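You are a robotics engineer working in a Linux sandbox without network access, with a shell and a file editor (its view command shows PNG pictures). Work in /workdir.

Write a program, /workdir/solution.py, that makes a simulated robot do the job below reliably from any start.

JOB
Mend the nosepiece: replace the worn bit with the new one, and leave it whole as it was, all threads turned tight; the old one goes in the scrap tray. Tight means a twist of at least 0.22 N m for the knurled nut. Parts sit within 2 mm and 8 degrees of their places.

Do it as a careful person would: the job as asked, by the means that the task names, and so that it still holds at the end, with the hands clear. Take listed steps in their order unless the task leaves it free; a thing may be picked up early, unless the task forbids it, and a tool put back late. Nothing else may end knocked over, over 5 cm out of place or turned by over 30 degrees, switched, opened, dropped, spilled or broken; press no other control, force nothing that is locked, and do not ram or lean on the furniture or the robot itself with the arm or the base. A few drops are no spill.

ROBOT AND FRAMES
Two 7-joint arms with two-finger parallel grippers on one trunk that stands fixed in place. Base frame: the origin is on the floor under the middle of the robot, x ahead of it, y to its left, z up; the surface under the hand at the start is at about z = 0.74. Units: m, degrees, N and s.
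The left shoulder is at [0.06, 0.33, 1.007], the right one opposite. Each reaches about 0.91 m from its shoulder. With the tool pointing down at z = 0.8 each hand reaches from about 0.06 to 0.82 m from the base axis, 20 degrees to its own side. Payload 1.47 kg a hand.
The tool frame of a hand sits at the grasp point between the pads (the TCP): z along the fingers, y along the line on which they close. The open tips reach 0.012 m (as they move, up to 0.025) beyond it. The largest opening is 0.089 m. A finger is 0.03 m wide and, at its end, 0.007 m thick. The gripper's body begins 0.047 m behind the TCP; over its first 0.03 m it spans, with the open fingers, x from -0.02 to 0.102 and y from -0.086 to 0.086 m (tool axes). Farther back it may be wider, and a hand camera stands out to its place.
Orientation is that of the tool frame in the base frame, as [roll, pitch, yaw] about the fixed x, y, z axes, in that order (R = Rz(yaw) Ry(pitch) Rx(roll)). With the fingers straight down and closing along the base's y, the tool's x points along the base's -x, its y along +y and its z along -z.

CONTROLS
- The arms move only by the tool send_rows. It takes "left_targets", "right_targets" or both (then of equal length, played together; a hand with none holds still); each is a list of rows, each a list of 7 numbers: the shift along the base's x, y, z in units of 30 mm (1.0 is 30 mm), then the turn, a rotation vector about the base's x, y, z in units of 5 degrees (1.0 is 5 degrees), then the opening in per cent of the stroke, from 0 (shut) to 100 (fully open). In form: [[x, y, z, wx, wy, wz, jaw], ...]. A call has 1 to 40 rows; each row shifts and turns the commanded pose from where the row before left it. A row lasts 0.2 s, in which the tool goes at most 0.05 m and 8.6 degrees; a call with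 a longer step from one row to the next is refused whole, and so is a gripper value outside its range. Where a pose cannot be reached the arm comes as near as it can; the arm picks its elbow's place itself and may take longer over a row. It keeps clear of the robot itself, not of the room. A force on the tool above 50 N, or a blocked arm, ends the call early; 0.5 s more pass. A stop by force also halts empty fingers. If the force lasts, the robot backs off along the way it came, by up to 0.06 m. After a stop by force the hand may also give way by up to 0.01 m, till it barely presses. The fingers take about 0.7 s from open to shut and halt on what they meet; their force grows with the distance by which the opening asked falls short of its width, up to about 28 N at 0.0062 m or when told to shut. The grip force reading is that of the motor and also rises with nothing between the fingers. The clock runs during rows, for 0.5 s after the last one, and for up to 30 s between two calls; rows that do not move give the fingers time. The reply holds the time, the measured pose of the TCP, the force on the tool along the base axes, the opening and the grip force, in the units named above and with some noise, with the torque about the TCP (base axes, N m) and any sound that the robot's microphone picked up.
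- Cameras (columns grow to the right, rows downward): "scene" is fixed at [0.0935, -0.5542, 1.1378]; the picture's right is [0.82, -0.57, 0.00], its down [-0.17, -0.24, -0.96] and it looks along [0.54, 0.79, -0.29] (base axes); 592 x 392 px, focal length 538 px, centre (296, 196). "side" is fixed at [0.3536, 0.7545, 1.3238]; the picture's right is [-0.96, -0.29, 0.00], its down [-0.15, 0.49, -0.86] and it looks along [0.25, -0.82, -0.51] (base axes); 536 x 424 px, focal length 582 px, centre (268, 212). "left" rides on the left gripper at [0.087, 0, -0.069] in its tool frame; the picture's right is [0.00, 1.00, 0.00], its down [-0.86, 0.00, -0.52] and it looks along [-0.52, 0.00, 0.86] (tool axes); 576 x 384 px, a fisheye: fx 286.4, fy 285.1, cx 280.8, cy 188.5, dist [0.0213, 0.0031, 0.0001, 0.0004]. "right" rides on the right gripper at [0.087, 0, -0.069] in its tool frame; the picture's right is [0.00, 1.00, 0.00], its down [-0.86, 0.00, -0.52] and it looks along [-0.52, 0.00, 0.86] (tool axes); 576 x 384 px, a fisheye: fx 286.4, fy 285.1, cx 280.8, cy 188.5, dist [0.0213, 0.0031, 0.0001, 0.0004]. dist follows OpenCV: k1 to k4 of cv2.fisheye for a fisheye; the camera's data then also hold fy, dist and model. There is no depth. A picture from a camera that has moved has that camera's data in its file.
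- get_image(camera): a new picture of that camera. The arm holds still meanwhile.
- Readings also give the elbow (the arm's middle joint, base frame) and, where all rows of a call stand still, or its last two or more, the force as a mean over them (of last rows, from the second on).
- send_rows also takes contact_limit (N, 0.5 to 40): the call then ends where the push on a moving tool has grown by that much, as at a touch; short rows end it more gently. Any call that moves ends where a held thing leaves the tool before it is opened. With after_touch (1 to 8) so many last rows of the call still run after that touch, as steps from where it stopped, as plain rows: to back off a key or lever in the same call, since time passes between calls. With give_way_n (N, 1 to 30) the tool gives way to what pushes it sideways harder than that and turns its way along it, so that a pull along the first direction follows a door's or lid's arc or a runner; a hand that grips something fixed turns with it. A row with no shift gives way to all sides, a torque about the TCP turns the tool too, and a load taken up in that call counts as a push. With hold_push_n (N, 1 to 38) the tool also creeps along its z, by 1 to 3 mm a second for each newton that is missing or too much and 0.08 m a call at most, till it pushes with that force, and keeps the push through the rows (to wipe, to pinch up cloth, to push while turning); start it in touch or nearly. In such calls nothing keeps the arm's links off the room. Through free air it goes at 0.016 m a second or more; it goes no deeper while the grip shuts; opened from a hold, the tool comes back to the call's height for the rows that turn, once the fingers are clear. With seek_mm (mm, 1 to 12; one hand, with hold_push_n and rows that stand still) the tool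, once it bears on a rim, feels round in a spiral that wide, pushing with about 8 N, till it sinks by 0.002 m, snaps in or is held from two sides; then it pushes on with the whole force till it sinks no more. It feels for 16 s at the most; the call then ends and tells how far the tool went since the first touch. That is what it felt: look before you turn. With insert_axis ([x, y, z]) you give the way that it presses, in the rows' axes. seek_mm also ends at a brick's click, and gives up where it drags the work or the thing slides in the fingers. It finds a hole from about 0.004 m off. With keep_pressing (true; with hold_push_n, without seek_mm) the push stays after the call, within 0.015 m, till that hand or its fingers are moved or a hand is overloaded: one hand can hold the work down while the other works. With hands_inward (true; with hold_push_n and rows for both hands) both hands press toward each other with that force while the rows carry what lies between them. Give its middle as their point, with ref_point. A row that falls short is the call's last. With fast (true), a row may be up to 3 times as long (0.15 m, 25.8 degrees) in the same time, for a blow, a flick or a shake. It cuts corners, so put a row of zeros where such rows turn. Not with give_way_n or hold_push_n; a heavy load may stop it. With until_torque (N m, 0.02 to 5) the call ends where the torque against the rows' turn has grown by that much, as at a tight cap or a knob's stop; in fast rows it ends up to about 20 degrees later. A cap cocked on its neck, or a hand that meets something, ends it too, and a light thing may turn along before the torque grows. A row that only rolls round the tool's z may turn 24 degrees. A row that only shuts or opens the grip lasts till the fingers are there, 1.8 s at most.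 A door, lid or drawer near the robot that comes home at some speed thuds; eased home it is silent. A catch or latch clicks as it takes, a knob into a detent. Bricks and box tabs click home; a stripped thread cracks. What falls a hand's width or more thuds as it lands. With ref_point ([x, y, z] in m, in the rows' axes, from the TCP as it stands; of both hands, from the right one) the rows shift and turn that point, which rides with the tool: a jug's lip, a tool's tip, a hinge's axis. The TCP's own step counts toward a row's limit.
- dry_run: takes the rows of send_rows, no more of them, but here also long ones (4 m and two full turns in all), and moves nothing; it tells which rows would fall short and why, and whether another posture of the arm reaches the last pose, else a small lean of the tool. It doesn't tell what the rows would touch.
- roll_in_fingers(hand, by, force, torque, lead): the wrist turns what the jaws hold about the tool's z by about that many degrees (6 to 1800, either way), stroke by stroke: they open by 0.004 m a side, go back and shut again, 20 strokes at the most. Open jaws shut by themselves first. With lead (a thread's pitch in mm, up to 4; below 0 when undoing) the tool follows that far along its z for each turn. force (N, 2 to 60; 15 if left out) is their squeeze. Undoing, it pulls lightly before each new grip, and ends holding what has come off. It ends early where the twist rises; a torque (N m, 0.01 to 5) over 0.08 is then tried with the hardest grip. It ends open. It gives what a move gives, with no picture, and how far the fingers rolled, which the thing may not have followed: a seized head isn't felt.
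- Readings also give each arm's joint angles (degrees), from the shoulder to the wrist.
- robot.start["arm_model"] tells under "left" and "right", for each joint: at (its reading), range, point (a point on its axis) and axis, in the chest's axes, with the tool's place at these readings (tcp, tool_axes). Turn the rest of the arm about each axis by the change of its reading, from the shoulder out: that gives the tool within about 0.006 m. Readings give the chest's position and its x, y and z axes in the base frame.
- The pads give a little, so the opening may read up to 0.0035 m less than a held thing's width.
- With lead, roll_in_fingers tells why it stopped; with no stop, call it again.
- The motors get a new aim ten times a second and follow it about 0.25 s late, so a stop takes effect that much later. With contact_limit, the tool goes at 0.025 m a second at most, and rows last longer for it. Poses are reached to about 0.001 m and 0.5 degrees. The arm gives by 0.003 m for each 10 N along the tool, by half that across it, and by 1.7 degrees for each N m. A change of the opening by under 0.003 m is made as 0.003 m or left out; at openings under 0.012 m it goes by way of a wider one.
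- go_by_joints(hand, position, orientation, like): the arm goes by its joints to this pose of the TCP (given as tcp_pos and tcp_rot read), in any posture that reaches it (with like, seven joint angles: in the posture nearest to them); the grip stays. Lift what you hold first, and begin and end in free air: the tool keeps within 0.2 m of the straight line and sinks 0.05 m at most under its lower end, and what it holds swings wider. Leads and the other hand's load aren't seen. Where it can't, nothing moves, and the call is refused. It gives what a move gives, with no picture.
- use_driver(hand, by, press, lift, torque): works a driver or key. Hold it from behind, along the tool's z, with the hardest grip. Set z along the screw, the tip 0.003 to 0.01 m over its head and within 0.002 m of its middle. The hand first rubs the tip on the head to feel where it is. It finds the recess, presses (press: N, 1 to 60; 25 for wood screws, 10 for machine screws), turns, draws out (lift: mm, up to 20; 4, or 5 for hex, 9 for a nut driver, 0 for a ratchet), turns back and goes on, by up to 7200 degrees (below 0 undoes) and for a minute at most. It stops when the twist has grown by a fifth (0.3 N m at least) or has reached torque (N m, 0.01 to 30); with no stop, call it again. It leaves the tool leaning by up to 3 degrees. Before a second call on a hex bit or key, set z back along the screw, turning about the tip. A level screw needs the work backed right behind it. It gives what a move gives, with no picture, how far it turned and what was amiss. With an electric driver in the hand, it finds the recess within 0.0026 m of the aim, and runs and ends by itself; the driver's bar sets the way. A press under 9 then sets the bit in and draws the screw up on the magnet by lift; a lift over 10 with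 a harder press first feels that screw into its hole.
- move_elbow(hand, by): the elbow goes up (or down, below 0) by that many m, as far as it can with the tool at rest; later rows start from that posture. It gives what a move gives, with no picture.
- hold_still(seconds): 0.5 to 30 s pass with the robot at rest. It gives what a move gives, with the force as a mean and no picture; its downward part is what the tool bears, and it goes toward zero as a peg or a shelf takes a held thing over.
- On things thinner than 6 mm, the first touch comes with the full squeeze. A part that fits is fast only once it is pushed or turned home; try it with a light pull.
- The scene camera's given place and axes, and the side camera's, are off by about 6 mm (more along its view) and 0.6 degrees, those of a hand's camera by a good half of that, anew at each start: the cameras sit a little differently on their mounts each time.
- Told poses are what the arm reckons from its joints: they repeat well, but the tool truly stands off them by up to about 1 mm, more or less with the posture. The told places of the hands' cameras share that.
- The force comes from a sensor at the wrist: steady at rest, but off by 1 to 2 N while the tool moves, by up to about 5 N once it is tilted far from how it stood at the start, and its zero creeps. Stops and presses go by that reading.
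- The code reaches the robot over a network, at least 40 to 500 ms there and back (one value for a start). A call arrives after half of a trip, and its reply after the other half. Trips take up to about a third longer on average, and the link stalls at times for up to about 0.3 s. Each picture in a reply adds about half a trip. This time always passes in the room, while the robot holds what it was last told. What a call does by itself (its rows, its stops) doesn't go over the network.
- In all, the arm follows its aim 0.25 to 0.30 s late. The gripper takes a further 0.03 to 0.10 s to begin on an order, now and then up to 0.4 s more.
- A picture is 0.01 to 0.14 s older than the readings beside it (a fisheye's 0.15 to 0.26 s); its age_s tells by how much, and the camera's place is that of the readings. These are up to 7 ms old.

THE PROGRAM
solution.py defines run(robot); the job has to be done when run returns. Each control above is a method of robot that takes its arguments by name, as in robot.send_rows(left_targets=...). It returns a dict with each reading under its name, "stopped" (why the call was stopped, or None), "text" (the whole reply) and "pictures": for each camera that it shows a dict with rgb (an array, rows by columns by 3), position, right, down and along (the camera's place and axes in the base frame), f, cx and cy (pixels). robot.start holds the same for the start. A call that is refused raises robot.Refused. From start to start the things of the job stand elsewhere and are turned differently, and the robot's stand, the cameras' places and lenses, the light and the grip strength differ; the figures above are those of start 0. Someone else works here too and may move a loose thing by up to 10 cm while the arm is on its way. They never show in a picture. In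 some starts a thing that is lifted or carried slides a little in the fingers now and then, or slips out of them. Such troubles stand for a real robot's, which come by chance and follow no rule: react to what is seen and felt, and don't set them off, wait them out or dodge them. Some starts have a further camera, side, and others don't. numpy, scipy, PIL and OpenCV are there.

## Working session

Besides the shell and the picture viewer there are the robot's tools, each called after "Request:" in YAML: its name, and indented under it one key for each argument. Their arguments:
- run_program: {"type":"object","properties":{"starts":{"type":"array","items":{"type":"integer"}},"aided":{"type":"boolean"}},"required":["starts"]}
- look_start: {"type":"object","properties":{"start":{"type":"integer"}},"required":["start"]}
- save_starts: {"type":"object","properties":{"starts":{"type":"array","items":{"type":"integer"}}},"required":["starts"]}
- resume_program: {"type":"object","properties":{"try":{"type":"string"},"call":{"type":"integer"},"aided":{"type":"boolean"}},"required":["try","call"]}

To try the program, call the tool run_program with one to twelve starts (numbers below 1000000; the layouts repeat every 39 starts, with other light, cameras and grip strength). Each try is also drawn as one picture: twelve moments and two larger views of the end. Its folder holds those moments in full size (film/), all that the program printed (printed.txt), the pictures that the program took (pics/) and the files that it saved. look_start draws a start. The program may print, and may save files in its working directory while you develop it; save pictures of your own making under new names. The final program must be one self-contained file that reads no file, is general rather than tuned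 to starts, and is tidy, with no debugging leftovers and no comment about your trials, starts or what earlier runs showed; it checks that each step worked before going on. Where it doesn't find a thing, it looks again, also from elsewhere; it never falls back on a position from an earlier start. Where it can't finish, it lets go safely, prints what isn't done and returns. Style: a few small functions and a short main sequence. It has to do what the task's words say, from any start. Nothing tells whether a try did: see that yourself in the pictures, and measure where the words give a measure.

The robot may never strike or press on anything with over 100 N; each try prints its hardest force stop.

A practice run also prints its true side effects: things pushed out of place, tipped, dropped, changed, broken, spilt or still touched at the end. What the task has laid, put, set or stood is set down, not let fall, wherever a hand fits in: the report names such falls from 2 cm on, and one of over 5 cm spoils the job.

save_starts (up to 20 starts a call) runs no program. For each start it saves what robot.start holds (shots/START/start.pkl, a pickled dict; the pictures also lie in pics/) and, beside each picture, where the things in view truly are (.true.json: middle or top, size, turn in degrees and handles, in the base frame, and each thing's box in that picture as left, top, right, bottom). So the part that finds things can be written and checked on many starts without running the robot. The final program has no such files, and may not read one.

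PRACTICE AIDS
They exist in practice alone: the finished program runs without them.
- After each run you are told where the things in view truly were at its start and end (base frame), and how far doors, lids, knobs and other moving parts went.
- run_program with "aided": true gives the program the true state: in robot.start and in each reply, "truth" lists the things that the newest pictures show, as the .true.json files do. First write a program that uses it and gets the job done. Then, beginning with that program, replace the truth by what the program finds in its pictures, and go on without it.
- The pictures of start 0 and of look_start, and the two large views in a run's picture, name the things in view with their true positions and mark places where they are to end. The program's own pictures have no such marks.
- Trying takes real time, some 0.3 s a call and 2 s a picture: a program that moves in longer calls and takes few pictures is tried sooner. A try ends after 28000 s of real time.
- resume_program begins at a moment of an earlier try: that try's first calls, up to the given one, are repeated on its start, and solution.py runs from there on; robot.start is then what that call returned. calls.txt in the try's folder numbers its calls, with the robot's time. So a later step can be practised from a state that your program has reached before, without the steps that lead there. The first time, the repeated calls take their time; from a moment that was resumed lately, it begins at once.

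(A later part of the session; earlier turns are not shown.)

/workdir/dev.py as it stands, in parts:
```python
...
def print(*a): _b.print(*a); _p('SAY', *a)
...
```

```bash
cd /workdir; sed -n 830,1231p solution.py
```

```text
    @property
    def prints(self):
        """The places under the open fingertips."""
        sides = np.outer([1, -1], self.width / 2 + np.array([0.005, 0.01, 0.015])).ravel()
        return self.xy + turned(list(product(np.linspace(-0.017, 0.017, 7), sides)), self.att[0])

    @property
    def body(self):
        """The places under the gripper's body and the camera that stands out from it."""
        return self.xy + turned([[0, 0.06], [0, 0.03], [0, -0.03], [0, -0.06], [-0.045, 0], [-0.09, 0]], self.att[0])

    def likeness(self, other):
        alike = max(toward(self.att[0] - other.att[0])[0], 0) ** 2
        return 0.7 * (cdist(self.prints, other.prints).min(1) < 0.005).mean() + 0.1 * alike


def grasp_of(pose, yaw, shift):
    """The grasp of a part with a yaw, shifted from its middle away from the camera's side."""
    points = np.linspace(*np.split(pose.place(outline(pose.part)), 2, 1), 9).reshape(-1, 3)
    along, across = turned(points[:, :2] - pose.middle[:2], -yaw).T
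    taken = abs(along - shift) < 0.015
    xy = pose.middle[:2] + turned([shift, (across[taken].min() + across[taken].max()) / 2], yaw)
    lean, outward = lean_needed(xy)
    att = attitude(wrapped(yaw, middle_yaw(xy)), max(lean - 6, 0), outward)     # the arm reaches farther down there
    return Grasp(xy, att, np.ptp(across[taken]), points[taken, 2])


def reach_for(job, pose, grasp, room):
    """Brings the fingertips down round a loose part, with so much room. Returns whether they got low enough."""
    fingers, floor = rotation(grasp.att).apply(UP), support(job, grasp.heights.min())
    point = np.r_[grasp.xy, floor + 0.015 * np.hypot(*fingers[:2])] - fingers * FINGER
    leeway = 0.006 if pose.standing else grasp.heights.mean() - floor + 0.001
    leeway += min(0.0005 * len(job.tried), 0.004)
    with suppress(Hindered):
        point[2] += (pose.part.hold - FINGER) * pose.standing
        return come_down(job, point, grasp.att, grasp.width + room, leeway, feel=not pose.standing)
    return False


def grasps(job, pose, views):
    """The ways to grip a part anyhow, each with how unpromising it looks."""
    for yaw in pose.heading + np.arange(0, 360, 15):
        slack = 0.011 + (pose.part.length / 2 - 0.007) * abs(toward(yaw - pose.heading)[0]) * (not pose.standing)
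        for shift in np.linspace(-slack, slack, 7):
            grasp = grasp_of(pose, yaw, shift)
            points = np.insert(grasp.prints, 2, job.bench, 1)[None]
            bare = np.max([view.sample(view.map_of('bench'), points) for view in views], 0)
            meets_nose = ramp(cdist(grasp.body, [job.nose]).min(), 0.075, 0.035)
            meets_leaflet = ramp(grasp.body[:, 0].max() - job.nose[0], 0.12, 0.2)
            meets_trunk = ramp(grasp.body[:, 0].min(), NEAREST - 0.09, NEAREST - 0.14)
            meets_bench = (np.linalg.norm(grasp.att[1:]) + grasp.att[1:] @ toward(yaw)) / 20
            askew = abs(toward(2 * (yaw - pose.heading))[1]) * (not pose.standing)
            if THINNEST < grasp.width < 0.046 and abs(grasp.att[0] - middle_yaw(grasp.xy)) < 168:
                yield ((1 - bare.mean()) ** 0.5 + meets_nose + meets_leaflet + meets_trunk + meets_bench
                       + 0.3 * askew + 5 * grasp.width + 0.15 * (shift / slack) ** 2), grasp


def settle(job, part):
    """Shuts leaning fingers part way round a thin part and lowers them again, since the lower one then rises."""
    hand = job.hand
    rises = (hand.opening / 2 - part.radius) * abs(hand.rot.apply([0, 1, 0])[2])
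    if rises > 0.0005 and part.radius < 0.007:
        hand.grip(2 * part.radius + 0.003)
        hand.to_height(hand.aim[2] - rises - 0.002, step=0.001, contact_limit=2)


def bring_into_the_open(job, pose, views):
    """Takes a part that is hard to get at, by whatever the fingers can reach, to the free bench."""
    ways = list(grasps(job, pose, views))
    for _ in range(5):
        _, grasp = min(ways, key=lambda way: way[0] + sum(map(way[1].likeness, job.tried)))
        job.tried.append(grasp)
        if reach_for(job, pose, grasp, 0.012):
            settle(job, pose.part)
            if close_on(job, pose.part, 0, grasp.width + 0.002):
                lift(job)
                return park(job)
            break
    job.misses.append(pose.middle)


def pick(job, pose, views, along):
    """Grips a standing part by its sides, or a lying one so far from its foot with the camera toward its top.

    Where that cannot be done the part is brought into the open instead. Returns whether it is held.
    """
    part = pose.part
    if pose.standing:
        grasp = replace(grasp_of(pose, pose.heading, 0), width=2 * part.radius)
    else:
        grasp = grasp_of(pose, pose.heading + 180, part.middle - along)
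    if len(job.misses) < 2 and not awkward(job, grasp.xy) and reach_for(job, pose, grasp, ROOM):
        if close_on(job, part, part.width if pose.standing else grasp.width, grasp.width):
            return True
        job.misses.append(pose.middle)
    else:
        bring_into_the_open(job, pose, views)
    return False


def tip_over(job):
    """Sets the load down with the fingers nearly level, so that it is turned by a right angle."""
    hand, part = job.hand, job.hand.load
    lift(job)
    job.travel(hand.aim, attitude(0 if hand.att[0] < 90 else 180))
    spot = free_spot(job, job.nose + [-0.25, -0.02], 0.085, (0.05, 0.22))
    job.travel(spot, attitude(TIP_DIRECTION + 180))
    hand.move([*spot, job.bench + 0.13], attitude(TIP_DIRECTION + 180, 80 if part is TUBE else 72, TIP_DIRECTION))
    set_down(job, hand.aim)
    job.restore_posture()


def fetch(job, part):
    """Finds a part and grips it upright; one that has fallen is first stood up again."""
    for _ in range(TRIES):
        pose, views = find(job, part)
        if part is NUT and not pose.standing:    # a nut that has been tipped from upside down has its top this way
            pose.values[3] = TIP_DIRECTION + wrapped(2 * (pose.heading - TIP_DIRECTION), 0) / 2
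        if pick(job, pose, views, 0.033 if part is TUBE else 0.017):
            flange_up = part is TUBE and job.hand.opening > TUBE.width + 0.003
            if pose.standing and not (flange_up or part is NUT and upside_down(views, pose)):
                return lift(job)
            tip_over(job)
    raise Trouble(f'the {part.name} could not be picked up')


def fetch_new_bit(job):
    """Grips the new bit. Returns the attitude that holds it upright, and its foot in the tool's axes."""
    hand = job.hand
    for _ in range(TRIES):
        pose, views = find(job, NEW_BIT)
        if pose.standing:
            lean, outward = lean_needed(pose.middle)
            lean, foot = max(lean, 30), np.r_[pose.middle[:2], job.bench + 0.008]
            att = attitude(outward + 180, lean, outward)
            held = grip_at(job, NEW_BIT, foot + UP * 0.042 - rotation(att).apply(UP) * 0.012, att)
            outward = lean_needed(job.nose)[1]
        else:
            held = pick(job, pose, views, 0.045)
            lean, outward, foot = 90, -75, np.r_[pose.place([0, 0, 0])[:2], support(job, pose.underside) + 0.004]
        if held:
            foot = hand.rot.inv().apply(foot - hand.pos) * [1, 0, 1]
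            lift(job)
            if abs(hand.opening - NEW_BIT.width) < 0.0012:
                return attitude(outward + 180, lean, outward), foot
            park(job)
    raise Trouble('the new bit could not be picked up')


# ---------------------------------------------------------------- work on the nose

def grip_on_nose(job, part, top):
    yaw = feed_heading(job, top) if part is JAW_HEAD else 0
    return grip_at(job, part, np.r_[job.nose, top - part.length + part.hold], attitude(yaw))


def unscrew(job):
    """Turns the gripped nut in half turns till a light pull takes it off its thread."""
    hand, z = job.hand, job.hand.aim[2]
    for _ in range(14):
        hand.move([*job.nose, z + 0.001], attitude(180), turn=15)
        if not hand.to_height(z + 0.011, step=0.002, contact_limit=5):
            return
        hand.load, z = None, min(z + 0.0006, job.bench + NUT.seat + NUT.hold)
        regrip_nut(job, z, 0)
        hand.load = NUT
    raise Trouble('the nut does not come off')


def regrip_nut(job, z, yaw):
    """Opens, turns back and grips again. Returns the torque reading of the free hand."""
    hand = job.hand
    hand.grip(NUT.width + 0.01)
    hand.move([*job.nose, z], attitude(yaw), turn=23)
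    zero = hand.twist
    hand.grip()
    return zero


def twist_home(job, z):
    """Turns the nut in small steps, reading the twist at rest after each. Returns the greatest."""
    hand, zero, greatest = job.hand, regrip_nut(job, z, 90), 0.0
    for yaw in range(88, 20, -2):
        hand.move(att=attitude(yaw))
        greatest = max(greatest, hand.twist - zero)
        if greatest > TIGHT * 1.6:
            break
    return greatest


def tighten(job):
    """Runs the loose nut down its thread in half turns, then twists it well beyond what is asked."""
    hand, z, twist = job.hand, job.bench + NUT.seat + NUT.hold, 0.0
    for _ in range(14):
        regrip_nut(job, z, 180)
        if hand.move([*job.nose, z - 0.001], attitude(0), turn=10, until_torque=0.1):
            twist = twist_home(job, z)
            if twist > TIGHT * 1.2:
                break
        z = max(z - 0.00075, job.tops[NUT] - NUT.length + NUT.hold)
    hand.let_go()
    top = feel_top(job, NUT)
    if twist <= TIGHT * 1.2 or top is None or abs(top - job.tops[NUT]) > 0.0015:
        raise Trouble('the nut did not come tight on its seat')
    print(f'The nut is tightened with {twist:.2f} N m.')


def spring_stayed(job):
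    view = job.look()
    side = (view.eye[:2] - job.nose) / distance(view.eye, job.nose) * SPRING.radius
    points = np.array([[[*job.nose + side, job.bench + SPRING.seat + s] for s in np.linspace(0.012, 0.02, 9)]])
    return view.sample(view.map_of('blue'), points).mean() > 0.3


def draw_tube(job):
    """Twists the gripped tube up off the spring, which otherwise tends to come along inside it."""
    hand, z = job.hand, job.hand.aim[2]
    for _ in range(TRIES):
        if hand.move([*job.nose, z + 0.028], attitude(180), step=0.0012, contact_limit=10):
            raise Hindered('the guide tube sticks')
        hand.move([*job.nose, z + 0.06], attitude(0))
        if spring_stayed(job):
            return
        insert(job, np.r_[job.nose, z])
    raise Trouble('the spring does not stay behind when the guide tube is drawn')


def insert(job, goal):
    """Lowers the load till the TCP is at the goal, feeling round for the hole. Returns whether it went in."""
    hand = job.hand
    push = {JAW_HEAD: 20, SPRING: 3}.get(hand.load, 6)
    xy = goal[:2]
    for width_mm in (2.5, 2.5, 4, 6):
        hand.move([*xy, goal[2] - 0.002], step=0.003, contact_limit=3)
        bears_at = hand.pos[2]
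        if bears_at < goal[2] + 0.0015 and hand.load is not JAW_HEAD:
            return True
        held = hand.seek(push, width_mm)
        if hand.pos[2] < goal[2] + 0.0015 or held and hand.pos[2] > bears_at - 0.002:
            return True
        xy = hand.pos[:2]
    return False


def clear_hand(job):
    """After a setback: what is partly on the nose is lowered onto it; what else is still held is parked."""
    hand = job.hand
    if hand.load:
        job.places[hand.load] = hand.pos[:2]
        hand.grip()
        if hand.opening < 0.002:
            hand.let_go()
        elif distance(hand.pos, job.nose) < 0.02 and hand.pos[2] < job.bench + 0.165:
            hand.to_height(job.bench + 0.09, step=0.003, contact_limit=2.5)
            hand.let_go()
    job.restore_posture()
    if hand.load:
        park(job)


def persisting(job, part, attempt):
    """Repeats an attempt till it returns True."""
    upset = False
    for _ in range(TRIES):
        try:
            if upset:
                clear_hand(job)
            upset = False
            if attempt():
                return
        except (Slipped, Hindered) as setback:
            print(f'Trying again: {setback}.')
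            upset = True
    raise Trouble(f'the {part.name} could not be put in its place')


def take_off(job, part):
    def attempt():
        top = feel_top(job, part)
        job.tops.setdefault(part, top or job.bench + part.seat + part.length)
        if top is None:     # it is off already, and is looked for when its turn comes
            return True
        if not grip_on_nose(job, part, top):
            return False
        {NUT: unscrew, TUBE: draw_tube}.get(part, lift)(job)
        job.travel(job.hand.aim, attitude(PARK_YAW))
        park(job)
        return True

    job.places[part] = job.nose
    persisting(job, part, attempt)


def put_on(job, part):
    """Brings a part onto the nose, and feels that it sits as high as before (the nut: on its thread's start).

    First it makes sure that the part under it is still there.
    """
    hand = job.hand
    seated = job.bench + NUT.seat + NUT.length if part is NUT else job.tops.get(part, job.tops[WORN_BIT])
    under = {SPRING: NEW_BIT, TUBE: SPRING, NUT: TUBE}.get(part)

    def attempt():
        top = feel_top(job, part)
        att, foot = attitude(job.feed_heading if part is JAW_HEAD else 0), UP * part.hold
        if top is not None:
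            if abs(top - seated) < 0.0015 and (part is not JAW_HEAD or abs(feed_heading(job, top) - att[0]) <= 3):
                return True
            if not grip_on_nose(job, part, top):
                return False
            hand.to_height(hand.aim[2] + 0.012, step=0.003)
            hand.move(att=att)
        elif part is NEW_BIT:
            att, foot = fetch_new_bit(job)
        else:
            if under:
                put_on(job, under)
            fetch(job, part)
        goal = np.r_[job.nose, job.bench + part.seat] - rotation(att).apply(foot)
        if top is None:
            job.travel(goal, att)
        job.places[part] = job.nose
        if insert(job, goal):
            hand.let_go()
        if np.linalg.norm(att[1:]) > 55:
            job.restore_posture()
        if hand.load:
            park(job)
        return False

    job.places.setdefault(part, job.nose + [0.04, -0.1])
    persisting(job, part, attempt)


def in_tray(job, pose):
    middle, sides, heading = job.tray
    ends = pose.place([[0, 0, 0], [0, 0, pose.part.length]])
    return np.all(abs(turned(ends[:, :2] - middle, -heading)) < sides / 2) and ends[:, 2].max() < job.bench + 0.024


def scrap_worn_bit(job):
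    """Draws the worn bit with the hand leaning one way and lays it in the tray with it leaning the other."""
    hand, laid = job.hand, []

    def attempt():
        top = None if laid else feel_top(job, WORN_BIT)
        job.tops.setdefault(WORN_BIT, top)
        if top is not None:
            att, beyond, lean = attitude(0, 45, 0), 0.016, 40
            point = np.r_[job.nose, top - 0.04] - rotation(att).apply(UP) * beyond
            if not grip_at(job, WORN_BIT, point, att):
                return False
        else:
            pose, views = find(job, WORN_BIT)
            find_tray(job)
            if in_tray(job, pose):
                return True
            if not pick(job, pose, views, 0.036):
                return False
            beyond, lean = 0.021, 0
        lift(job)
        tray = find_tray(job)
        att = reaching(tray, attitude(120, lean, -60))
        spot = tray - rotation(att).apply(UP)[:2] * beyond
        job.travel(spot, att)
        set_down(job, spot)
        laid.append(spot)
        job.restore_posture()
        return False

    job.places[WORN_BIT] = job.nose
    persisting(job, WORN_BIT, attempt)


def withdraw(job):
    """Puts down whatever is still held and takes the hand out of the way."""
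    for _ in range(3):
        try:
            clear_hand(job)
            return job.travel([0.45, 0.25], attitude(), STROKE)
        except (Trouble, job.robot.Refused) as trouble:
            print(f'While withdrawing: {trouble}.')


def run(robot):
    job = Job(robot)
    stack = (JAW_HEAD, NUT, TUBE, SPRING)
    steps = [('find the nosepiece', survey),
             *[(f'take off the {part.name}', take_off, part) for part in stack],
             ('lay the worn bit in the scrap tray', scrap_worn_bit),
             *[(f'put on the {part.name}', put_on, part) for part in (NEW_BIT, SPRING, TUBE, NUT)],
             ('tighten the nut', tighten),
             ('put on the jaw head', put_on, JAW_HEAD)]
    for done, (_, step, *arguments) in enumerate(steps):
        try:
            step(job, *arguments)
        except (Trouble, robot.Refused) as trouble:
            print(f'Stopped: {trouble}. Not done: ' + '; '.join(name for name, *_ in steps[done:]) + '.')
            break
    else:
        print('The nosepiece is mended and the worn bit lies in the scrap tray.')
    withdraw(job)
```

```bash
cd /workdir/runs; ls 046_start36; head -c 1200 046_start36/calls.txt; echo; for s in 30 31 32 33 34 35 36 37 38 1000 1001 1002; do echo "== $s: $(grep -c -i 'left the tool' 046_start$s/calls.txt)"; grep -i -n 'left the tool\|thud' 046_start$s/calls.txt | cut -c1-260; done
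```

```text
calls.txt
film
film.png
pics
printed.txt
solution.py
1 3.2 s send_rows
2 5.1 s go_by_joints
3 5.9 s send_rows
4 6.7 s send_rows
5 6.8 s get_image
6 8.7 s send_rows
7 9.5 s send_rows
8 9.5 s get_image
9 11.4 s send_rows
10 12.2 s send_rows
11 12.2 s get_image
12 14.0 s send_rows
13 14.8 s send_rows
14 14.9 s get_image
15 18.1 s send_rows
16 18.9 s send_rows
17 22.8 s send_rows
18 24.0 s send_rows
19 25.1 s send_rows
20 26.1 s send_rows
21 26.9 s send_rows
22 27.0 s get_image
23 28.8 s send_rows
24 29.6 s send_rows
25 29.6 s get_image
26 31.5 s send_rows
27 32.3 s send_rows
28 32.3 s get_image
29 34.3 s send_rows
30 35.1 s send_rows
31 35.2 s get_image
32 37.0 s send_rows
33 37.8 s send_rows
34 37.9 s get_image
35 39.7 s send_rows
36 40.5 s send_rows
37 40.5 s get_image
38 43.8 s send_rows
39 44.6 s send_rows
40 44.6 s get_image
41 46.6 s send_rows
42 47.4 s send_rows
43 47.5 s get_image
44 49.6 s send_rows
45 50.4 s send_rows
46 50.4 s get_image
47 58.0 s send_rows
48 58.8 s send_rows
49 62.7 s send_rows
50 63.9 s send_rows
51 65.0 s send_rows
52 66.0 s send_rows
53 66.8 s send_rows
54 66.9 s get_image
55 68.7 s send_rows
56 69.5 s send_rows
57 69.5 s get_image
58 71.4 s send_rows
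59 72.2 s send_rows
60 72.2 s get_image
61 75.4 s send
== 30: 0
== 31: 0
== 32: 0
== 33: 0
== 34: 0
== 35: 0
== 36: 0
== 37: 0
== 38: 0
== 1000: 0
== 1001: 0
== 1002: 0
```

```bash
cd /workdir; cmp solution.py main.py && echo same; cp solution.py solution_046.py; grep -n "open(\|pickle\|truth\|imwrite\|np.save\|time.sleep" solution.py; python3 - <<'E'
import ast
t=ast.parse(open('solution.py').read())
names={n.id for n in ast.walk(t) if isinstance(n,ast.Name) and isinstance(n.ctx,ast.Load)}|{n.attr for n in ast.walk(t) if isinstance(n,ast.Attribute)}
for n in ast.walk(t):
    if isinstance(n,(ast.FunctionDef,ast.ClassDef)) and n.name not in names and not n.name.startswith('__'): print('unused',n.name)
for n in t.body:
    if isinstance(n,ast.Assign):
        for x in n.targets:
            if x.id not in names: print('unused const',x.id)
    if isinstance(n,(ast.Import,ast.ImportFrom)):
        for a in n.names:
            if (a.asname or a.name) not in names: print('unused import',a.name)
E
```

```text
same
896:def bring_into_the_open(job, pose, views):
926:        bring_into_the_open(job, pose, views)
unused run
```

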